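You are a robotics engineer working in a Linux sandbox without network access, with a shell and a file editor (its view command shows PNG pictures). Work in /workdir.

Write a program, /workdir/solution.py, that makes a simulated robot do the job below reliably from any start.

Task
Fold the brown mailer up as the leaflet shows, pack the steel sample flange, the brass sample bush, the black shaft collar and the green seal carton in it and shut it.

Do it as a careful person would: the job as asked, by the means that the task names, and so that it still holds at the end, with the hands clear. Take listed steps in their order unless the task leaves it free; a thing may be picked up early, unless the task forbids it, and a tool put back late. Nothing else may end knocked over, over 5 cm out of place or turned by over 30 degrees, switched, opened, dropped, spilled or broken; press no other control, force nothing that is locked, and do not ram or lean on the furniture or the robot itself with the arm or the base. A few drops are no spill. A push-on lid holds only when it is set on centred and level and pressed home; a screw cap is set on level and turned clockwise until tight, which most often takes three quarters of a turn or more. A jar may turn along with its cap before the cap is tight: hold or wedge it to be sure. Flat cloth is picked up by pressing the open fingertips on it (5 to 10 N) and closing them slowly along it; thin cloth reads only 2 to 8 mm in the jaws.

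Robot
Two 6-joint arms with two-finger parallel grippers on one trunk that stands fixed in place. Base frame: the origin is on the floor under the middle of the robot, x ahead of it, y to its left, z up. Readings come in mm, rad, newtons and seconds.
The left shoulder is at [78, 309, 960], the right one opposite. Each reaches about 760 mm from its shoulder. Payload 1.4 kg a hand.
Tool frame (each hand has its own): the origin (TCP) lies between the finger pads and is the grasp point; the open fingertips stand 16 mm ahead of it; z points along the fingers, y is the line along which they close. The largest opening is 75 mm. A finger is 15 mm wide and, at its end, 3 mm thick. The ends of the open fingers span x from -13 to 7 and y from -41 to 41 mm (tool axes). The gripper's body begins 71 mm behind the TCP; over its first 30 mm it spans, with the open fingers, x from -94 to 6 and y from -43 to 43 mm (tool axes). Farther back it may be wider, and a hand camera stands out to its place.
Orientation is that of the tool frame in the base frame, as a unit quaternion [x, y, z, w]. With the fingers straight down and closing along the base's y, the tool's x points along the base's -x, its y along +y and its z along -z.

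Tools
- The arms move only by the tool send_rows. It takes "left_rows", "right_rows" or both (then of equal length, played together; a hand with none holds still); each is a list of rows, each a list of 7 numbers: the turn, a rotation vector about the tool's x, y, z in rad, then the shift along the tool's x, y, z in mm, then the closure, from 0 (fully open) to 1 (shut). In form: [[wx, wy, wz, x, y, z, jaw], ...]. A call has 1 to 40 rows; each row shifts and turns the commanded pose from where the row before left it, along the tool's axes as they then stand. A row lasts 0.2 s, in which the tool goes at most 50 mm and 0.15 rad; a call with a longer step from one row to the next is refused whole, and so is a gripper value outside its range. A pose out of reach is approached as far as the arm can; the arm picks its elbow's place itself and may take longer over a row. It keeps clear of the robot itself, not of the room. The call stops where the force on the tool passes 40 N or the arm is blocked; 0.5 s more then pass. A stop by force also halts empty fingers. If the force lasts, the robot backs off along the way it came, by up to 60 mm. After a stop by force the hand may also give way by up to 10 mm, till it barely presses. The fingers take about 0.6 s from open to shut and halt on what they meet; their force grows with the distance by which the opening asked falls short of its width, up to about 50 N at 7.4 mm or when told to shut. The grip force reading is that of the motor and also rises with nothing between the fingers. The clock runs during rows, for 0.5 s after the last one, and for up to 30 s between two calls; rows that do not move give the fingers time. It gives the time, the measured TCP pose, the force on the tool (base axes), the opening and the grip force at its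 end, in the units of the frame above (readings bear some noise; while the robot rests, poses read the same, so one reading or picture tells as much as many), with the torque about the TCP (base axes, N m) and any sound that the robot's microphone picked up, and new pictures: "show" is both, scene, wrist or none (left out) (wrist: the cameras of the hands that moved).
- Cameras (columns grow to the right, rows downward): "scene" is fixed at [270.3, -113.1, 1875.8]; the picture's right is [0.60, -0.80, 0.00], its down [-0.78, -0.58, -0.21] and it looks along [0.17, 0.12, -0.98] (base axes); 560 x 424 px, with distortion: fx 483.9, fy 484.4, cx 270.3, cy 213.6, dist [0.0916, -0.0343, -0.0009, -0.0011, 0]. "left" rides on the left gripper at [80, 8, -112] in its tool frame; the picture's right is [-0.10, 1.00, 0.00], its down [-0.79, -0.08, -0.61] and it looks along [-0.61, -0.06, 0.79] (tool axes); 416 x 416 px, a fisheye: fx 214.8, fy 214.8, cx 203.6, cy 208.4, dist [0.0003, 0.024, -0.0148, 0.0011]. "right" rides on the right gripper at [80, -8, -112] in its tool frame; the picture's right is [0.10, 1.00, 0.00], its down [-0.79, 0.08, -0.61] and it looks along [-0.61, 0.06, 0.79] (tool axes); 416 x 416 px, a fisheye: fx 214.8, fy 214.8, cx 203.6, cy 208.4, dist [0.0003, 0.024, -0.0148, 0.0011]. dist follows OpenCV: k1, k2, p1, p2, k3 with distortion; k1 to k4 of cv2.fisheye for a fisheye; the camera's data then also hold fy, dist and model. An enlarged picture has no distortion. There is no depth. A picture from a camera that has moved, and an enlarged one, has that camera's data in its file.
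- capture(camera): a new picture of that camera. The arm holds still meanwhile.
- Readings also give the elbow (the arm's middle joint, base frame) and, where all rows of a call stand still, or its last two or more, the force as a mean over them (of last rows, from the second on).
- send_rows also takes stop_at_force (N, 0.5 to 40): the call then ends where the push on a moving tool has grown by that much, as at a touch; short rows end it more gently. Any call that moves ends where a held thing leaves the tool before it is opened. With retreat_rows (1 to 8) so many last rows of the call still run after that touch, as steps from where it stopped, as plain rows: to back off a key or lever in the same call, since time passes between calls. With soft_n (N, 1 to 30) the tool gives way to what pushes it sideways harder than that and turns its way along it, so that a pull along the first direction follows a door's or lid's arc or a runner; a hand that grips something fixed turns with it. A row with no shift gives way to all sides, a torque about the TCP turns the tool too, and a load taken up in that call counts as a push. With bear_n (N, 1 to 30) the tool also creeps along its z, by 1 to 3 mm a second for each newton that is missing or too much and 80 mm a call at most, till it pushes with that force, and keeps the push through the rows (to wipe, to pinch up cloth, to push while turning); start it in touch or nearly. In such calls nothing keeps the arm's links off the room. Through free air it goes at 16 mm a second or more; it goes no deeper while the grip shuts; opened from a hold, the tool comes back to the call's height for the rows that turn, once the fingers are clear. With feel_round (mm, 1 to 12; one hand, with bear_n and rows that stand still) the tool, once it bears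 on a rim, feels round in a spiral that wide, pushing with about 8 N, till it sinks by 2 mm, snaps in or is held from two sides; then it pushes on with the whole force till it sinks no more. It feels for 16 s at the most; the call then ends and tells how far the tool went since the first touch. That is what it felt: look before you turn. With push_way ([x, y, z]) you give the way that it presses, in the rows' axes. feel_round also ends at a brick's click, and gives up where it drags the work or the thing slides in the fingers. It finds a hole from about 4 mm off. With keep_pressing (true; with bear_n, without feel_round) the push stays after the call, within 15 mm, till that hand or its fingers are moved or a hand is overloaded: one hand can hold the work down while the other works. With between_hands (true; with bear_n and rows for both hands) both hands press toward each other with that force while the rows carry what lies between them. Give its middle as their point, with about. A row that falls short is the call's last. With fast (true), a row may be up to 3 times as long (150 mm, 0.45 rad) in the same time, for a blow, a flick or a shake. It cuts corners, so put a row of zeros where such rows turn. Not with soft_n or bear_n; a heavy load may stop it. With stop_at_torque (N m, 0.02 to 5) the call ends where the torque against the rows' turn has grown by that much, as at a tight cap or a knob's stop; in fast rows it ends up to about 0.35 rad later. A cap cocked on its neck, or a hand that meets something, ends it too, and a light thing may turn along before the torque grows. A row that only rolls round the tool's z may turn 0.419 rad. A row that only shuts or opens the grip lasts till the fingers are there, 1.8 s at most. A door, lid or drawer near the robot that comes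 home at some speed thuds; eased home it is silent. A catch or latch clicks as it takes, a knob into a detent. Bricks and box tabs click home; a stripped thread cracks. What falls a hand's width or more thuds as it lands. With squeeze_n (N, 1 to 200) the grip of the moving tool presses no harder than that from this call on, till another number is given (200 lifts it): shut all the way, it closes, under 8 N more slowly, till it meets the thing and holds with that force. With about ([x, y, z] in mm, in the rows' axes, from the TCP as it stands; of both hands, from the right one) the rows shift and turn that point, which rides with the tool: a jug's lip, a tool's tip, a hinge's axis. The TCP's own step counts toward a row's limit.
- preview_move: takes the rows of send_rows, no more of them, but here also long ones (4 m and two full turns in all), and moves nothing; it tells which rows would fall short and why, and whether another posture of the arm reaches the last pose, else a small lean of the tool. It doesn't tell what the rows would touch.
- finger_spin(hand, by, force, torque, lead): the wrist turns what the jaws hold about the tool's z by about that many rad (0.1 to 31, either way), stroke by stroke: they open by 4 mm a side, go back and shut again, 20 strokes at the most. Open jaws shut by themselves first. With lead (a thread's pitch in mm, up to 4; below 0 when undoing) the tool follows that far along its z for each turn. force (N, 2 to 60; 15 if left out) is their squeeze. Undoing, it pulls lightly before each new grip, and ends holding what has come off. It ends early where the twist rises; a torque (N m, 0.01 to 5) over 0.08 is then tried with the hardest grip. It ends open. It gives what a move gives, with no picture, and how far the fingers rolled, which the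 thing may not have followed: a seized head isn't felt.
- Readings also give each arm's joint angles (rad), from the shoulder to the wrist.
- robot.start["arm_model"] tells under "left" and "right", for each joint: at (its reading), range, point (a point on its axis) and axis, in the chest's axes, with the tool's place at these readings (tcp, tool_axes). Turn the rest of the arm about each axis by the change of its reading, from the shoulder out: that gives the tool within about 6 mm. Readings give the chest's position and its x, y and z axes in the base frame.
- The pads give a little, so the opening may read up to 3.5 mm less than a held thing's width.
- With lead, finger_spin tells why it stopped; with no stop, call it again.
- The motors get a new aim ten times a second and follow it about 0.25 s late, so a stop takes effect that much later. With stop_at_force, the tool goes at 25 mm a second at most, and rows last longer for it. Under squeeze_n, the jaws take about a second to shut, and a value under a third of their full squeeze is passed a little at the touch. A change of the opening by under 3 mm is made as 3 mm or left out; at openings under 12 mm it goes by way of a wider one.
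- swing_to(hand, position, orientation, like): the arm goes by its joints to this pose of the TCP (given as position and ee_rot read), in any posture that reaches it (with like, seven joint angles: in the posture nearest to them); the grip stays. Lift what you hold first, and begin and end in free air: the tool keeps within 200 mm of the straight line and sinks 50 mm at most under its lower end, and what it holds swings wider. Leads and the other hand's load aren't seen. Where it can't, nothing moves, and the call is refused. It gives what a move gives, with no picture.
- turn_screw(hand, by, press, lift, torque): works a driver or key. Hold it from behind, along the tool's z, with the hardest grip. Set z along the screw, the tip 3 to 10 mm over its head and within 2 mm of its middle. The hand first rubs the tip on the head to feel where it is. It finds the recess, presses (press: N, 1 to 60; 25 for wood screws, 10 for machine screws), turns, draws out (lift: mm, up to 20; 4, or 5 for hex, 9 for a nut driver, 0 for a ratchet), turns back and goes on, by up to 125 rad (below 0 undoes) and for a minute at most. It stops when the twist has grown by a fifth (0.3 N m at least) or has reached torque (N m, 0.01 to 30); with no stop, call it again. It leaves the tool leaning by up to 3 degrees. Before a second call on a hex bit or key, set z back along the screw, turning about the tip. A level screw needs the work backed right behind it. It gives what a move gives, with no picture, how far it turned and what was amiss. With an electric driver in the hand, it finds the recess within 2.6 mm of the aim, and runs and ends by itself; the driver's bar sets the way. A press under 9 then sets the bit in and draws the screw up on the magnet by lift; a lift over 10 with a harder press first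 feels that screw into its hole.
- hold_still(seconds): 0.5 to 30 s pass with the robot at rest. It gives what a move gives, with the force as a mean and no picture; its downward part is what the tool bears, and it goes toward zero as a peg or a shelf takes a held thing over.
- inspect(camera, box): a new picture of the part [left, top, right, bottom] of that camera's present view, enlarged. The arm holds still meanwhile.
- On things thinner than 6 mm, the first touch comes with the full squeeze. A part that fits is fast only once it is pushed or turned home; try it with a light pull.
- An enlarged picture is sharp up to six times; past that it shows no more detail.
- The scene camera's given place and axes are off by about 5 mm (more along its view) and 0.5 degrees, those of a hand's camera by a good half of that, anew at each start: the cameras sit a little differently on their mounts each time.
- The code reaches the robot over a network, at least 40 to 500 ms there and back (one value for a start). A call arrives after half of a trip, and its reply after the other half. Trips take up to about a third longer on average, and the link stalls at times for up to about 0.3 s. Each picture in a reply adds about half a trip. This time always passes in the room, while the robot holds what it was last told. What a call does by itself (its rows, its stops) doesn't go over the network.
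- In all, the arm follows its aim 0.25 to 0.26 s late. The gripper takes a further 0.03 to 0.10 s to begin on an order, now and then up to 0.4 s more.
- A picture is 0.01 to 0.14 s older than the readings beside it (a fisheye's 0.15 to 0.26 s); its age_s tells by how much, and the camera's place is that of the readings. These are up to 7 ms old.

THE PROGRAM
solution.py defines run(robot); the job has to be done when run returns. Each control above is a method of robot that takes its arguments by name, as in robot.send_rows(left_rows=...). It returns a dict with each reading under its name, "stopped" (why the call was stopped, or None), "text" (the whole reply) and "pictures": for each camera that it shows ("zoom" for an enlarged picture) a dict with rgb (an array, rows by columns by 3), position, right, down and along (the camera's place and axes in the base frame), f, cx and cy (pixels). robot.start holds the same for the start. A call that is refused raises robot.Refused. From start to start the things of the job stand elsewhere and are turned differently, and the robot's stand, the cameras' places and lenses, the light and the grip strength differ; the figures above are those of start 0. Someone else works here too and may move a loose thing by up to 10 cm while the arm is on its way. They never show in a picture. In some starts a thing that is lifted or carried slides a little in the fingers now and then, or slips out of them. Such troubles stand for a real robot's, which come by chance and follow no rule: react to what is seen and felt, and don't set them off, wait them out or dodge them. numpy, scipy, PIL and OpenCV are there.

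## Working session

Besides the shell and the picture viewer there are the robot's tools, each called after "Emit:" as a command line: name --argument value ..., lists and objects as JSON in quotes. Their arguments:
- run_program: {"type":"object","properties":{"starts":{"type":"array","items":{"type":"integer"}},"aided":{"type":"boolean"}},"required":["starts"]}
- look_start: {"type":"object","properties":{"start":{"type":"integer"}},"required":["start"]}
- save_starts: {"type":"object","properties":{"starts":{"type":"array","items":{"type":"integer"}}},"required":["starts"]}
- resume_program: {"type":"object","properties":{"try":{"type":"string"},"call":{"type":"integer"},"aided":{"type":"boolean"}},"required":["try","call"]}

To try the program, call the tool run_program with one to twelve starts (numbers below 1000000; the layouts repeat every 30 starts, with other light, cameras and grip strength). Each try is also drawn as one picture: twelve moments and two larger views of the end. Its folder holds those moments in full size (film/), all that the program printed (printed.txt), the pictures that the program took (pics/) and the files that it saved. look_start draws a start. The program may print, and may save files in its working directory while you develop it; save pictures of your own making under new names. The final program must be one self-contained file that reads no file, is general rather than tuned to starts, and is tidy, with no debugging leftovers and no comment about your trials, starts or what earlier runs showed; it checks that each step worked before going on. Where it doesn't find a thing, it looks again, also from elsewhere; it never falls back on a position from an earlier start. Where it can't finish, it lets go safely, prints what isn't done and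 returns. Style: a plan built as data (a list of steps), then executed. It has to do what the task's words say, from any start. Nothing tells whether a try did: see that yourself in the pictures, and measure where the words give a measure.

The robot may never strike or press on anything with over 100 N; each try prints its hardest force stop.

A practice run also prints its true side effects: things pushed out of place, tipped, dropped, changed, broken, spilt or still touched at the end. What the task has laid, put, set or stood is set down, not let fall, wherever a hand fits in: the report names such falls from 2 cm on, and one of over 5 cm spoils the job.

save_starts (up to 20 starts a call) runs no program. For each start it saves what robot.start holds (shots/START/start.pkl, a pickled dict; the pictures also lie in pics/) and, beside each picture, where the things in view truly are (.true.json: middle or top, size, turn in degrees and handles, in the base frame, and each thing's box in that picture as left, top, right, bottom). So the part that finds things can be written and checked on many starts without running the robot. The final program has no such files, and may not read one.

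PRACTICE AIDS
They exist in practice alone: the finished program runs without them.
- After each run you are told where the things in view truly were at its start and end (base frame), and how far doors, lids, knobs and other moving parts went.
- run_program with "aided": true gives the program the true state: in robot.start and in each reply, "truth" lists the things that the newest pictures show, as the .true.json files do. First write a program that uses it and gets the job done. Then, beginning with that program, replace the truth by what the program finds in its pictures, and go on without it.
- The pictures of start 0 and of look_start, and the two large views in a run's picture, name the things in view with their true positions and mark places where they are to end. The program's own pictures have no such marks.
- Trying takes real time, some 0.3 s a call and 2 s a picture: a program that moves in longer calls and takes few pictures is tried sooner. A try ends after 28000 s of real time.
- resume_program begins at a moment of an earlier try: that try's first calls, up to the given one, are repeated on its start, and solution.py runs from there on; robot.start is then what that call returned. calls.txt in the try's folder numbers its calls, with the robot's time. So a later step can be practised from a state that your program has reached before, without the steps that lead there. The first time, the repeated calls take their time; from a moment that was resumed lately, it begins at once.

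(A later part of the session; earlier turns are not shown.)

```bash
cd /workdir; grep -n "==" runs/059_start18/log.txt; sed -n '/13 roll and lock the right/,$p' runs/059_start18/log.txt | cut -c1-190
```

```text
1:== c0 t0 0 find the mailer
3:== c3 t4 1 calibrate the right hand
14:== c21 t37 2 calibrate the left hand
23:== c40 t81 3 clear the right of the table
25:== c49 t90 4 clear the left of the table
48:== c80 t139 4 stand clear
52:== c84 t147 4 clear the left of the table
65:== c101 t176 5 bring the blank to the work place
83:== c134 t241 6 fold the front wall up
108:== c159 t285 7 fold the back wall up
131:== c185 t348 8 turn the mailer
138:== c194 t372 9 fold the right ears in
157:== c217 t419 10 fold the left ears in
184:== c250 t479 11 raise the left side
196:== c264 t504 12 raise the right side
217:== c288 t542 13 roll and lock the right side
249:== c321 t598 13 stand clear
257:== c329 t610 13 roll and lock the right side
258:== c329 t610 14 roll and lock the left side
284:== c362 t656 15 pack the steel sample flange
306:== c391 t707 16 pack the brass sample bush
320:== c415 t746 17 pack the black shaft collar
330:== c429 t767 17 stand clear
334:== c433 t774 17 pack the black shaft collar
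345:== c448 t797 17 stand clear
350:== c452 t804 17 pack the black shaft collar
369:== c476 t843 18 pack the green seal carton
385:== c505 t888 19 fold the left wing in
411:== c540 t938 20 fold the right wing in
440:== c577 t991 21 fold the flap
450:== c594 t1017 22 shut the lid
474:== c621 t1056 enough
== c288 t542 13 roll and lock the right side
c289 L -54,-56,32 e-1,1,-1 F1,0,2 op24 fw=85
c290 L -69,-60,118 e2,-1,3 F1,0,-1 op24
c291 L -70,-61,132 e1,-1,2 F0,-0,-0 op24
   look c294 err 0,1,-0.2 rfe 84(94) lfe 84(94) bw 66(67) fl -9(-0) rbe 83(95) lbe 86(95)
c295 L -120,132,143 e3,23,-7 F1,-6,-1 op50
c296 L -69,94,108 e1,-3,1 F-0,4,0 op50
c297 L -68,93,111 e2,-4,5 F0,2,2 op2 bw=70 lid=9 lw=-3 @425,12,-92,1
c298 L -70,48,110 e-0,-9,-5 F1,4,11 op2 lid=-7 @420,14,-91,0
   look c300 err -1,1,-0.1 rfe 84(94) lfe 84(94) bw 90(93) lid -2(-7) rbe 84(95) lbe 86(94)
c301 R 225,-16,126 e-0,-0,1 F-0,2,-0 bw=93
c302 R 176,-17,62 e1,-1,-0 F1,0,2
c303 R 132,-15,93 e-2,1,4 F1,1,-2 ro=69
c304 R 82,-17,96 e3,-1,0 F3,-2,2 ro=87 rt=16 ri=15 rw=-3 @418,16,-92,0
c305 R 63,-18,80 e1,-2,-2 F1,0,3 ro=91 rt=47
c306 R 55,-17,57 e-1,-1,0 F1,1,3 op70 rt=70 ri=33
c307 R 59,-18,45 e1,-2,-1 F-1,-0,2 op62 rt=74 ri=50
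c308 R 61,-18,43 e2,-2,-3 F1,-0,0 op45 ro=86 rt=80 rfe=89
c309 R 96,-14,20 e-2,-1,1 F0,-2,2 op31 ri=70 rbe=90
c310 R 82,-13,21 e1,-0,1 F3,-2,0 op29 ro=89 rt=76 ri=83
c311 R 92,-12,19 e3,1,-1 F-4,1,0 op11 rt=68 ri=111 @412,13,-89,0
c312 R 93,-14,20 e3,-1,0 F1,-1,1 op9 rt=70
c313 R 94,-13,21 e1,1,1 F-4,1,-0 op9
c314 R 91,-20,20 e-2,-7,-1 F8,-5,11 op9 rt=73 ri=107 @409,15,-91,2
c315 R 92,-19,18 e1,1,-1 F-2,1,0 op9 @408,15,-91,0
c316 R 92,-29,10 e1,-9,-10 F-2,3,6 op9
c317 R 90,-25,13 e-1,5,3 F1,1,5 op9
c318 R 91,-33,1 e-0,-4,-9 F-0,1,21 op9 rt=76 ri=104
c319 R 90,-26,5 e-2,7,5 F-0,0,6 op9
c320 R 91,-37,-5 e-0,-4,-6 F0,1,33 op9
c321 R 89,-28,3 e-3,9,9 F-0,-1,21 op9
TROUBLE Trouble('the tab has not clicked')
== c321 t598 13 stand clear
c322 R 89,-25,8 e-0,3,5 F1,-0,0 op30
c323 R 88,-62,78 e-1,0,-2 F0,1,-1 op30
c324 L -69,39,111 e1,-5,1 F0,1,-0 op24
c325 L -128,47,173 e-1,-2,5 F0,3,-1 op24 lid=-2
c326 R 87,-62,130 e-2,0,0 F0,1,-1 op30 L -128,47,173 e-1,-2,5 F-0,1,-0 op24
c327 L -108,-29,185 e-1,-3,5 F1,1,0
   look c329 err 1,2,0.0 lfe 84(94) bw 89(93) rbe 82(90) lbe 86(94) rt 59(74) ri -1(105) ro 92(90)
== c329 t610 13 roll and lock the right side
== c329 t610 14 roll and lock the left side
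   look c333 err 1,1,-0.1 lfe 83(94) bw 89(93) rbe 82(90) lbe 87(94) rt 59(74) ri -1(105)
c335 R 71,51,117 e1,-1,1 F-0,0,1 op50
c336 R 71,51,115 e1,-1,-1 F1,0,2 op2 rw=-0
c337 R 73,53,111 e3,-3,-5 F-1,-2,12 op2
   look c339 err 2,-1,-0.5 lfe 83(94) bw 90(91) lid -2(-4) rbe 82(90) lbe 87(94) rt 59(74) ri -1(105)
c340 L -224,-21,126 e1,-5,1 F-0,-1,1
c341 L -176,-21,63 e-1,-5,1 F-1,0,1 rw=-3 lid=-4
c342 L -131,-18,94 e3,-2,4 F-1,1,-1 lo=70
c343 L -82,-19,95 e-2,-3,-1 F-3,-2,1 li=12 lt=14 lo=91
c344 L -65,-21,81 e-3,-5,-1 F-1,-1,3 lt=46 @405,14,-91,0
c345 L -56,-23,55 e-1,-7,-2 F-0,1,3 op70 lt=92
c346 L -57,-22,46 e1,-6,-0 F1,1,4 op62 li=20 lt=95
c347 L -59,-21,46 e-0,-5,-1 F-1,0,1 op45 li=23 lfe=89
c348 L -95,-20,26 e1,-4,5 F0,-1,1 op32 li=44 lt=98
c349 L -82,-17,24 e-1,-4,4 F-2,-2,1 op28 li=58 lbe=92
c350 L -90,-14,26 e-0,-1,6 F3,2,0 op11 li=108 lt=70
c351 L -91,-15,24 e-1,-2,4 F-3,-3,3 op9 li=112 @405,15,-93,0
c352 L -90,-15,26 e1,-0,2 F3,1,-3 op9
c353 L -89,-22,22 e2,-8,-2 F-7,-4,12 op10 li=106 lt=74 @403,14,-91,0
c354 L -88,-23,25 e1,-1,3 F1,2,-2 op10 @401,13,-90,0
   !! heard: click
c355 L -85,-35,15 e4,-13,-7 F2,3,6 op10 li=100 lt=80 rw=1 fw=88 @399,12,-89,0
c356 L -84,-33,17 e1,2,1 F3,6,5 op9
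c357 R 73,52,116 e-2,1,6 F-1,1,1 op24 @397,12,-89,0
   look c362 err 0,-0,-0.4 rt 60(74) ri 0(105)
== c362 t656 15 pack the steel sample flange
c363 L -87,-20,22 e1,-0,6 F0,0,-2 op30 @391,10,-91,0
c364 L -90,-55,100 e-1,-2,6 F0,1,-1 op30
c365 L -90,-54,137 e-1,-0,7 F-1,-0,-2 op30 lid=-2
   look c368 err 0,1,-0.2 lid -1(-2) rt 61(74) ri 1(105)
c372 L -465,101,88 e0,-3,0 F1,-2,-1 op56
c374 L -464,101,60 e0,-1,0 F0,-0,1 op56
c375 L -465,101,41 e-1,-1,2 F1,0,1 op56
c376 L -464,101,21 e1,-2,4 F-0,-0,0 op56
c377 L -462,100,18 e2,-3,1 F0,-2,1 op30 [flange 500,467,10]
c378 L -462,100,18 e2,-3,1 F1,-2,1 op34
c379 L -463,100,15 e2,-3,6 F0,-1,7 op34
c380 L -463,100,15 e1,-3,5 F0,-2,7 op29
c381 L -460,97,41 e4,-6,-3 F-0,0,-4 op29 [flange 495,464,32 tilt 1]
c382 L -40,-31,89 e-2,-6,-3 F-2,-1,-2 op29 [flange in -39,-30,83 tilt 2]
   look c384 err 1,1,-0.1 lid 1(-2) rt 64(74) ri 3(105)
c385 L -41,-27,35 e-3,-7,-4 F1,-0,-1 op29 @389,10,-90,0 [flange in -41,-24,28 tilt 14]
c386 L -34,-10,20 e1,-0,2 F-1,-1,1 op29 @391,10,-91,0 [flange in -34,-10,13 tilt 2]
c387 L -34,-10,20 e1,-0,2 F-1,-1,0 op39
c388 L -36,-20,110 e-1,-1,2 F1,1,-1 op39
c389 L -109,-23,153 e1,-4,3 F0,-1,0 op39
c390 L -109,-23,154 e1,-3,4 F2,1,-1 op39
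== c391 t707 16 pack the brass sample bush
   look c395 err 1,2,-0.5 lid -0(-2) rt 62(74) ri 3(105)
c399 L -460,11,88 e1,-1,-1 F-0,0,1 op60
c401 L -462,10,58 e-1,-1,-2 F-0,1,1 op60
c402 L -461,9,38 e-0,-1,-1 F-0,-0,0 op60
c403 L -463,11,13 e-2,-0,-2 F0,1,1 op60
c404 L -461,11,12 e-1,-1,-2 F1,-0,1 op33 [bush 412,468,10]
c405 L -459,9,47 e2,-3,-3 F0,-0,-1 op33 [bush 408,466,44 tilt 1]
c406 L -28,7,88 e-5,-2,-4 F-1,-1,-1 op33 [bush in -27,7,87 tilt 2]
   look c408 err 1,1,-0.2 rfe 82(90) lid 2(-2) rt 67(74) ri 1(105)
c409 L -25,16,35 e-2,-4,-5 F-0,-1,-0 op33 [bush in -23,14,33 tilt 2]
c410 L -22,31,17 e-1,-1,-2 F-1,-1,1 op33 [bush in -21,30,16 tilt 2]
c411 L -22,32,17 e0,-0,-1 F0,-2,0 op42 [bush in -21,30,13]
c412 L -24,12,108 e-2,-0,-1 F-1,0,-2 op42
== c415 t746 17 pack the black shaft collar
   look c419 err 1,1,-0.5 rfe 82(90) lid -1(-2) rt 65(74) ri 1(105)
c423 R 386,60,86 e0,-0,-2 F0,-1,1 op66
c425 R 388,60,59 e1,1,-1 F-1,-0,2 op66
c426 R 388,59,38 e1,-0,-0 F-0,0,1 op66
c427 R 386,58,12 e1,-1,-1 F-0,-1,1 op66
c428 R 387,61,12 e1,1,-1 F-1,-1,1 op39 [collar 446,-375,9]
   !! stopped in row 3 (right hand): the held thing left the tool; the commanded pose is now the measured one
c429 R 389,61,50 e0,0,0 F-2,0,-2 op14 [collar 437,-372,9]
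TROUBLE Trouble('a move was stopped: stopped in row 3 (right hand): the held thing left the tool; the commanded pose is now the measured one')
== c429 t767 17 stand clear
c430 R 388,61,49 e-1,-0,-0 F-1,0,-1 op36
c431 R 406,8,114 e2,1,5 F1,2,-2 op36
c432 R 405,8,133 e1,1,3 F-0,-0,-2 op36
== c433 t774 17 pack the black shaft collar
   look c437 err 0,2,-0.5 rfe 82(90) lid -1(-2) rt 64(74) ri 1(105)
c441 R 388,50,86 e2,-1,-1 F-0,1,1 op66
c443 R 388,48,59 e2,-2,-1 F0,0,2 op66
c444 R 387,47,38 e2,-3,-1 F-0,1,2 op66
c445 R 386,52,13 e2,-1,-0 F1,-1,0 op66
c446 R 386,55,15 e2,3,2 F-0,-0,2 op38 [collar 438,-374,9]
c447 R 382,47,46 e-1,-6,-3 F0,1,-4 op38 [collar 428,-371,39 tilt 2]
   !! stopped in row 7 (right hand): the held thing left the tool; the commanded pose is now the measured one
c448 R 231,1,56 e0,0,0 F0,1,-0 op14 [collar 411,-275,9]
TROUBLE Trouble('a move was stopped: stopped in row 7 (right hand): the held thing left the tool; the commanded pose is now the measured one')
== c448 t797 17 stand clear
c449 R 232,-1,54 e1,-1,-2 F0,-0,0 op36
c450 R 235,-51,108 e1,5,-7 F-1,3,-2 op36
c451 R 235,-51,126 e1,5,-4 F1,2,-3 op36
c452 R 107,10,174 e0,5,-6 F1,-3,-1
== c452 t804 17 pack the black shaft collar
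c453 R 108,8,174 e1,3,-6 F-1,3,-0
c454 R 107,9,174 e0,3,-6 F-0,1,-0
   look c456 err 1,1,-0.6 rfe 82(90) lid -1(-2) rt 63(74) ri 2(105)
c458 R 375,32,213 e-1,-5,3 F0,1,-0
c460 R 291,21,88 e1,-3,1 F1,1,0 op66
c462 R 288,23,62 e1,-1,2 F1,-0,3 op66
c463 R 287,22,40 e-0,-3,2 F1,-1,1 op66
c464 R 288,27,12 e1,1,1 F-0,-1,1 op66
c465 R 288,29,12 e0,2,1 F0,-0,1 op39 [collar 413,-278,9]
c466 R 287,19,44 e0,-7,-2 F0,-1,-4 op39 [collar 403,-277,41 tilt 2]
c467 R 32,3,89 e4,-5,-3 F2,-1,-1 op39 [collar in 33,-1,84 tilt 2]
   look c469 err -0,0,-0.5 rfe 82(90) lid 1(-2) rt 67(74) ri 3(105)
c470 R 33,13,36 e5,-5,-3 F0,-2,0 op39 [collar in 32,8,30 tilt 2]
c471 R 26,29,18 e1,-3,1 F1,-1,-0 op39 @395,11,-89,0 [collar in 26,21,12 tilt 1]
c472 R 23,31,19 e-1,-1,3 F1,-1,2 op48
c473 R 23,13,110 e-1,0,4 F-2,2,-1 op48
c474 R 114,-17,154 e3,2,4 F-1,1,0 op48
c475 R 114,-17,154 e3,2,4 F-1,2,-1 op48
== c476 t843 18 pack the green seal carton
   look c480 err 0,1,-0.5 rfe 82(90) lid -1(-2) rt 64(74) ri 2(105)
c488 R 381,-48,87 e0,-0,-1 F-0,1,1
c490 R 384,-51,59 e-0,-0,-1 F-1,-0,1
c491 R 384,-51,37 e0,-1,-2 F1,0,1
c492 R 383,-53,13 e-1,-4,-2 F1,0,-0
c493 R 384,-52,13 e-1,-2,-1 F0,-0,1 op57
c494 R 385,-50,52 e1,-0,2 F1,0,-1 op57 [carton 356,-370,48]
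c495 R 22,-27,92 e0,-2,0 F3,-1,-1 op57 [carton in 23,-26,87 tilt 1]
   look c497 err -1,1,-0.3 rfe 82(90) lid 1(-2) rt 66(74) ri 2(105)
c498 R 21,-22,40 e-1,-2,1 F0,-1,-0 op57 [carton in 21,-20,35 tilt 1]
c499 R 17,-13,23 e-5,-0,10 F1,-3,3 op55 [carton in 17,-11,21 tilt 31]
c500 R 16,-12,28 e-1,1,5 F1,-1,-0 op55 [carton in 17,-10,25 tilt 31]
c501 R 16,-12,29 e-2,2,5 F1,-1,-0 op64 [carton in 17,-10,21 tilt 32]
c502 R 18,-24,114 e1,-1,1 F1,-0,-2 op64
c504 R 112,-25,151 e1,-5,1 F-0,-0,-0 op64
== c505 t888 19 fold the left wing in
   look c509 err 0,1,-0.4 fw 89(88) rfe 82(90) rt 63(74) ri 2(105)
c510 R 76,-54,117 e-1,0,2 F-0,2,-0 op30
c511 R 76,-55,79 e-0,-1,-1 F1,0,1 op30
c512 R 56,-53,34 e3,-0,-2 F2,-1,1 op30
c513 R 54,-52,34 e1,1,-2 F1,-1,1 op2 @397,12,-89,0
c514 R 55,-53,32 e2,-1,-3 F3,-2,14 op2
   look c516 err 1,-1,-0.3 fw 89(88) rfe 82(90) rt 62(74) ri 2(105)
c518 L -111,52,114 e3,-0,-2 F-1,-1,2 op45
c519 L -112,51,112 e2,-1,-4 F-1,-1,0 op2 lw=-0
c520 L -80,24,116 e-1,1,-2 F-2,0,-2 op2 lw=95
c521 L -100,26,116 e-0,1,-0 F1,1,-3 op2 lw=55
c522 L -100,27,115 e1,1,-0 F-0,-2,0 op24 lw=48
c523 bw=90
   look c527 err -0,-1,0.0 rfe 82(90) lid -2(-4) rt 61(74) ri 2(105) lw 40(48)
c528 L -181,50,131 e-1,0,0 F2,-3,0 op60
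c529 L -115,47,95 e0,3,-1 F0,-1,1 op60
c530 L -99,26,98 e2,-2,2 F-1,3,0 op60 R 54,-54,32 e-0,-0,-3 F7,-2,15 op2 lw=65
c531 L -88,19,99 e4,-3,3 F-2,1,-1 op60 R 54,-54,32 e-0,-0,-3 F8,-1,13 op2 lw=86
c532 L -78,21,98 e3,-0,2 F-2,2,-0 op60 R 53,-54,32 e-0,-0,-3 F5,-0,14 op2 lw=105
c533 L -69,25,98 e2,2,2 F-2,-2,0 op60 R 54,-54,32 e-0,-1,-3 F5,1,14 op2 lw=123
c534 L -61,31,97 e1,3,1 F-1,-0,1 op60 R 53,-54,33 e-0,-0,-3 F6,-2,12 op2 lw=138
c535 L -56,48,99 e-2,7,2 F-3,-2,0 op8 R 53,-54,33 e-0,-0,-3 F5,-1,14 op2 rt=73 lid=1 lw=171
c536 L -145,23,96 e2,-0,-0 F1,-2,0 op60 lw=92
c537 L -144,23,133 e3,0,3 F-1,2,-0 op60
   look c540 err 0,0,-0.4 rfe 82(90) lid -1(1) rt 60(73) ri 2(106) lw 94(92)
== c540 t938 20 fold the right wing in
c541 R 53,-51,35 e-0,3,2 F0,-0,1 op24
c542 R 90,-58,110 e2,-1,1 F0,-1,-2 op24
c543 R 89,-56,132 e1,0,2 F0,0,-2 op24
   look c546 err 0,1,-0.5 fw 88(88) rfe 82(90) rbe 82(90) rt 61(73) ri 3(106)
c547 L -75,-55,114 e2,-0,-0 F0,2,0 op30
c548 L -74,-55,78 e2,-1,-1 F-1,0,2 op30
c549 L -52,-54,33 e1,-1,-2 F-1,-1,2 op30
c550 L -51,-53,34 e2,-0,-2 F-2,-1,2 op2 @399,12,-90,0
c551 L -52,-55,31 e1,-3,-5 F-1,-1,13 op2
   look c553 err -0,0,0.2 fw 89(88) rfe 81(90) rbe 81(90) rt 61(73) ri 3(106)
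c555 R 116,55,117 e2,-1,1 F-0,-2,1 op44
c556 R 116,56,118 e2,0,2 F1,0,2 op2
c557 R 81,27,121 e1,-1,3 F2,-3,-0 op2 rw=94 lid=-3
c558 R 102,31,120 e2,0,3 F2,-4,2 op2 rw=55
c559 R 103,30,120 e1,-2,-0 F0,1,-1 op24 rw=48
c560 bw=88
   look c564 err -1,0,-0.7 rfe 82(90) lid -1(-3) rbe 82(90) rt 61(73) ri 3(106) rw 43(48)
c565 R 181,53,134 e1,2,2 F0,-0,0 op60
c566 R 113,47,94 e-2,1,-2 F0,2,1 op60
c567 R 99,30,98 e-1,-0,1 F2,2,-1 op60 L -51,-58,30 e1,-4,-6 F-3,-0,16 op2 rw=68
c568 R 87,21,97 e-3,-5,-0 F3,3,-0 op60 L -50,-59,30 e1,-5,-6 F-1,-1,14 op2 rw=89
c569 R 76,22,97 e-4,-3,0 F2,-2,0 op60 L -50,-59,30 e2,-5,-6 F-1,-0,15 op2 rw=108
c570 R 67,32,101 e-3,4,4 F1,-3,1 op60 L -50,-59,30 e2,-5,-6 F-1,0,15 op2 rw=127
c571 R 63,36,98 e1,3,2 F2,-4,1 op60 L -50,-60,30 e1,-6,-6 F-1,-1,13 op2 rw=138
c572 R 54,49,97 e1,3,1 F2,-3,1 op12 L -51,-59,29 e0,-5,-6 F-1,-0,15 op2 rw=165
c573 R 145,28,96 e-2,1,-1 F-0,-2,0 op60 rw=92
c574 R 146,31,128 e-1,4,-2 F0,1,-1 op60
   look c577 err -0,0,-0.4 rfe 82(90) lid -1(-0) rbe 82(90) rt 61(72) ri 3(107) rw 97(92)
== c577 t991 21 fold the flap
c578 L -51,-60,26 e1,-0,-3 F-0,1,0 op24
c579 L -87,-63,104 e-0,-1,-2 F1,-0,-2 op24
c580 L -87,-63,131 e-0,-1,1 F1,1,-0 op24
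c581 lid=-0
   look c583 err 1,0,-0.5 rfe 82(90) lid -1(-0) rt 61(72) ri 3(107)
c586 fl=-3
c587 lid=-4 fl=78
c588 lid=1 fl=40 @399,14,-90,0
   look c594 err -0,1,0.0 rfe 82(90) lid 1(1) fl 38(39) rbe 82(90) rt 63(72) ri 2(107)
== c594 t1017 22 shut the lid
   look c598 err 0,2,0.1 rfe 82(90) lid 1(1) fl 38(39) rt 62(72) ri 2(107)
c599 L -150,29,148 e-0,-1,-2 F0,-4,0 lid=-2 fl=32
c600 lid=2
c601 lid=20 fl=49
c602 R -0,-41,134 e-0,4,1 F-1,0,3 lid=35 fl=70
c603 L -44,50,108 e1,1,0 F-2,-4,0 bw=91
c604 L -43,33,95 e2,-0,-1 F-0,2,-1
c605 R 1,-43,119 e1,3,0 F0,-3,3 L -44,24,91 e1,-5,-3 F1,4,1 lid=41 fl=81
c606 R 2,-37,108 e2,9,2 F1,-4,3 L -43,22,90 e2,-4,-2 F1,5,1 fl=100
c607 R 1,-38,101 e1,7,6 F0,-3,2 L -43,19,88 e2,-5,-2 F1,6,3 lid=47 fl=104
c608 R -1,-38,96 e-1,5,6 F1,-3,3 L -47,11,81 e-2,-12,-8 F1,5,2 lid=59 fl=93 @406,16,-81,0
c609 R 0,-37,93 e0,4,6 F1,-2,4 L -50,7,82 e-5,-16,-7 F-0,3,2 lid=62 fl=81 @411,20,-76,0
c610 R 1,-38,91 e1,4,5 F-0,-3,2 L -51,6,82 e-6,-17,-6 F0,2,2
c611 R 0,-40,83 e0,3,4 F1,-3,2 L -51,3,78 e-6,-18,-8 F-1,2,2 lid=68 fl=77
c612 R 0,-43,75 e0,2,3 F1,-2,2 L -52,-1,74 e-7,-20,-10 F0,3,2 lid=74 fl=71
c613 R -1,-44,70 e-1,3,5 F1,-2,3 L -52,-1,71 e-7,-18,-10 F1,1,2 lid=78 fl=66 @413,21,-75,0
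c614 L -52,-1,67 e-7,-16,-10 F1,3,4 R 0,-55,75 e1,0,-1 F-2,2,-1 lid=82 fl=55
c615 R 88,-63,140 e-1,1,1 F-2,1,-1
c616 L -54,1,60 e-9,-10,-3 F1,1,16 lid=86 fl=38
c617 L -44,12,107 e1,-1,1 F-1,-2,-1 lid=52 fl=42
c618 R 88,-62,141 e-1,2,1 F-1,-1,-1 L -44,11,131 e1,-2,1 F-0,0,-1
   look c621 err 1,1,-1.0 lid 52(52) fl 42(42) ri 5(107) lw 85(92)
TROUBLE Trouble('the lid panel stands at 52 degrees only')
== c621 t1056 enough
```

```bash
cd /workdir; for d in runs/059_start0 runs/059_start5 runs/059_start27; do echo $d; awk '/13 roll and lock/,/15 pack/' $d/log.txt | grep -E "op(8|9|10|11|12)( |$)|click" | cut -c1-120; done
```

```text
runs/059_start0
c308 R 91,-13,18 e1,0,-2 F-5,2,-2 op12 rt=68 ri=110 @403,-3,-91,0
c309 R 92,-14,20 e2,-1,-0 F3,-2,0 op9 rt=71
c310 R 93,-13,19 e0,0,-1 F-3,1,-0 op9
c311 R 91,-20,19 e-1,-6,-1 F7,-4,12 op10 rt=76 ri=105 @400,-1,-93,1
c312 R 90,-18,18 e-1,1,-1 F-1,0,-1 op10
   !! heard: click
c313 R 91,-31,5 e-0,-11,-13 F-4,3,5 op10 fw=88 rt=81 ri=99 @399,0,-94,0
c314 R 89,-29,6 e-2,2,1 F-1,2,15 op9
c331 L -92,-12,20 e-2,1,-0 F4,2,-0 op12 li=109 lt=69 lbe=90
c332 L -93,-13,20 e-4,0,0 F-1,-2,0 op9 lt=73
c333 L -94,-13,19 e-0,-0,-1 F3,2,-2 op9
c334 L -94,-15,18 e-0,-3,-2 F-7,-4,10 op10 li=103 lt=77
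c335 L -94,-13,19 e0,2,1 F2,0,0 op9
   !! heard: click
c336 L -94,-26,6 e-0,-11,-12 F2,3,7 op9 li=97 lt=84
c337 L -93,-24,6 e1,2,0 F1,3,16 op9
runs/059_start5
c300 R 91,-14,22 e1,-1,2 F-5,3,1 op11 rt=69 ri=109 ro=90 lw=-3 @398,-4,-90,0
c301 R 92,-13,23 e2,-0,3 F2,-0,1 op9 rt=76 ri=104
c302 R 92,-15,21 e0,-1,-2 F-2,1,-2 op9
   !! heard: click
c303 R 92,-19,23 e-0,-6,0 F8,-5,14 op10 rt=81 ri=99 @396,-2,-92,2
c304 R 91,-21,20 e-1,-1,-2 F-3,2,10 op9 @396,-1,-92,0
c321 L -89,-10,22 e1,3,2 F7,1,2 op11 li=111 lt=67 lbe=90
c322 L -90,-10,21 e-1,3,1 F-1,-1,2 op9 li=107 lt=73
c323 L -90,-10,22 e0,0,1 F1,-2,-1 op9
c324 L -89,-12,21 e1,-2,-0 F-9,-4,12 op10 li=102 lt=78 @396,-3,-92,0
   !! heard: click
c325 L -89,-9,22 e0,2,1 F1,1,-1 op9
c326 L -89,-21,10 e-0,-10,-11 F2,3,5 op9 li=98 lt=83
c327 L -87,-18,10 e2,3,1 F0,2,16 op9
runs/059_start27
c315 R 90,-14,20 e1,-1,-0 F-4,2,2 op12 rt=68 ri=109 lw=-3 @394,21,-91,0
c316 R 92,-14,21 e3,-1,1 F1,-2,2 op9 rt=75 ri=105
c317 R 92,-14,20 e0,-1,-1 F-4,2,-2 op9
   !! heard: click
c318 R 91,-21,23 e-2,-7,1 F7,-5,14 op10 rt=81 ri=100 @390,23,-93,2
c319 R 91,-22,19 e0,-1,-4 F-3,3,8 op9 @390,23,-93,0
c336 L -91,-11,22 e-1,2,2 F3,0,-1 op11 li=109 lt=69 lfe=90 lbe=90
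c337 L -90,-11,22 e-1,2,2 F-2,-2,1 op9 li=106 lt=75
c338 L -92,-11,23 e-1,-0,0 F1,-2,-3 op9
c339 L -88,-14,21 e2,-3,-2 F-9,-6,11 op10 li=101 lt=79 @389,20,-93,1
   !! heard: click
c340 L -89,-11,22 e-1,3,1 F1,1,-0 op9
c341 L -87,-22,12 e1,-8,-9 F3,4,5 op9
c342 L -85,-20,13 e2,2,1 F-0,1,16 op8 @388,19,-92,0
```

```bash
cd /workdir; for d in runs/059_start11 runs/059_start0; do echo $d; awk '/6 fold the front/,/7 fold the back|enough/' $d/log.txt | head -42| cut -c1-170; done
```

```text
runs/059_start11
== c114 t198 6 fold the front wall up
c115 L 26,32,84 e1,-0,1 F-1,0,0
c116 L 23,32,15 e-2,-0,1 F0,1,2
c117 L 19,34,-2 e-6,2,-5 F-2,-0,17
c118 R 26,-115,70 e1,1,0 F-1,0,1
c119 R 26,-116,16 e1,-0,2 F-0,0,0
c120 R 24,-117,-1 e-1,-1,-1 F-2,-1,4
c121 R 24,-104,-0 e0,3,1 F-1,-11,4 L 19,32,-1 e-6,-0,-4 F-1,6,18
c122 R 23,-24,45 e-1,51,-4 F-1,0,0 L 19,32,-1 e-6,-0,-4 F-1,5,18 fw=12
c123 R 24,-69,55 e0,0,-0 F2,2,0 L 19,34,-2 e-6,2,-5 F-1,2,17
c124 R 24,-116,70 e-1,-0,0 F2,1,0
c125 R 26,-117,15 e1,-1,1 F-1,-0,2
c126 R 24,-117,-1 e-1,-1,-1 F-3,-1,3
c127 R 25,-102,-0 e1,5,0 F-2,-11,3 L 20,32,-1 e-5,-0,-4 F-0,7,19
c128 R 25,-49,41 e1,25,-5 F-1,-6,3 L 19,32,-1 e-6,-0,-4 F2,5,18 fw=91
c129 R 28,-94,52 e2,-0,1 F3,2,0 L 19,34,-2 e-6,2,-5 F0,2,18 fw=44
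c130 R 26,-117,70 e1,-1,-0 F2,1,0
c131 R 26,-117,13 e1,-1,-1 F-0,1,1
c132 R 25,-116,-1 e0,-0,-1 F1,0,6
c133 R 29,-57,5 e4,50,6 F-1,-3,1 L 19,31,-1 e-6,-1,-4 F1,5,18 fw=66
c134 R 29,-50,7 e0,-1,-2 F-3,-10,1 L 19,31,-1 e-6,-1,-4 F-1,8,19 fw=76
c135 R 42,-100,31 e13,-5,14 F2,1,-1 L 20,33,-2 e-5,1,-5 F1,3,19 fw=44
c136 R 24,-139,66 e-1,11,6 F0,12,-6 op2 fw=14 bw=18 @396,-90,-3,19
c137 R 28,-137,26 e3,-9,14 F-0,-5,6 op2 fw=32 bw=3 @397,-88,-2,0
c138 R 39,-123,25 e14,-20,21 F1,-9,3 op2 @403,-79,1,0
c139 R 45,-107,47 e20,-27,13 F1,-11,0 op2 L 12,25,-2 e-13,-7,-5 F-1,3,19 fw=37 bw=6 @405,-73,4,6
TROUBLE Trouble('the card does not give way as it should')
== c139 t246 6 stand clear
c140 R 56,-117,56 e11,-11,10 F-1,1,-0 op24 fw=32 @407,-75,5,3
c141 R 45,-181,107 e9,-13,8 F1,-0,-2 op24
c142 L 15,14,10 e2,-9,12 F2,0,1 op22
c143 L 0,69,67 e-2,-0,0 F3,-2,-1 op22 @407,-72,5,4
c144 R 45,-182,138 e8,-14,8 F1,-0,-0 op24 L 1,69,131 e-1,-0,1 F-0,-1,-2 op22
c145 R -15,-84,193 e6,-17,13 F1,0,-0
   look c147 err 0,2,0.9 fw 39(32)
== c147 t258 6 fold the front wall up
c148 L 26,30,87 e1,-2,4 F-0,-0,0
c149 L 21,31,15 e-4,-1,1 F-1,1,1
c150 L 19,35,-2 e-6,3,-5 F1,1,18 @407,-72,5,0
c151 R 35,-159,65 e10,-9,5 F-2,1,1
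c152 R 31,-133,18 e6,-5,6 F0,-0,2
c153 R 30,-110,9 e5,-7,5 F3,-2,-1
runs/059_start0
== c137 t247 6 fold the front wall up
c138 L 25,32,83 e0,-0,0 F-2,2,1
c139 L 25,31,14 e0,-1,0 F1,1,1
c140 L 23,36,-3 e-2,4,-6 F-1,0,17
c141 R 26,-114,70 e1,2,0 F-3,0,0
c142 R 26,-116,14 e1,0,0 F-2,1,0
c143 R 24,-116,-2 e-1,-0,-2 F-2,0,4
c144 R 26,-105,-1 e1,1,0 F-3,-12,3 L 23,32,-1 e-2,0,-4 F0,6,18
c145 R 25,-85,42 e-1,-9,-7 F1,-10,4 L 23,33,-1 e-2,1,-4 F-0,6,16 fw=50
c146 R 25,-131,52 e0,-1,-1 F2,1,-1 L 23,35,-3 e-2,3,-6 F1,3,18 fw=21
c147 R 21,-150,58 e-4,0,-2 F-1,1,1
c148 R 27,-129,12 e2,-1,-0 F-0,-0,1
c149 R 26,-103,3 e1,-0,-1 F3,-1,-1
c150 R 27,-80,37 e2,0,3 F2,-5,-2 L 23,34,-2 e-2,2,-5 F-1,5,20 fw=50 @401,-54,3,2
c151 R 26,-47,43 e1,1,-1 F4,-6,-2 L 23,34,-2 e-2,2,-5 F1,2,16 fw=97 @401,-54,3,0
c152 R 23,-23,29 e-2,-4,-1 F-1,-5,6 L 23,34,-2 e-2,2,-5 F-0,1,19 fw=136
c153 R 20,-26,20 e-2,-3,-9 F1,-3,7 L 23,35,49 e0,0,1 F1,-0,-1 lfe=-7 fw=139 rfe=-7
c154 L 12,201,89 e2,1,-1 F1,-1,-1
   look c156 err 1,-0,0.5 fw 140(139) rfe -8(-7) lfe -8(-7)
== c156 t281 7 fold the back wall up
```

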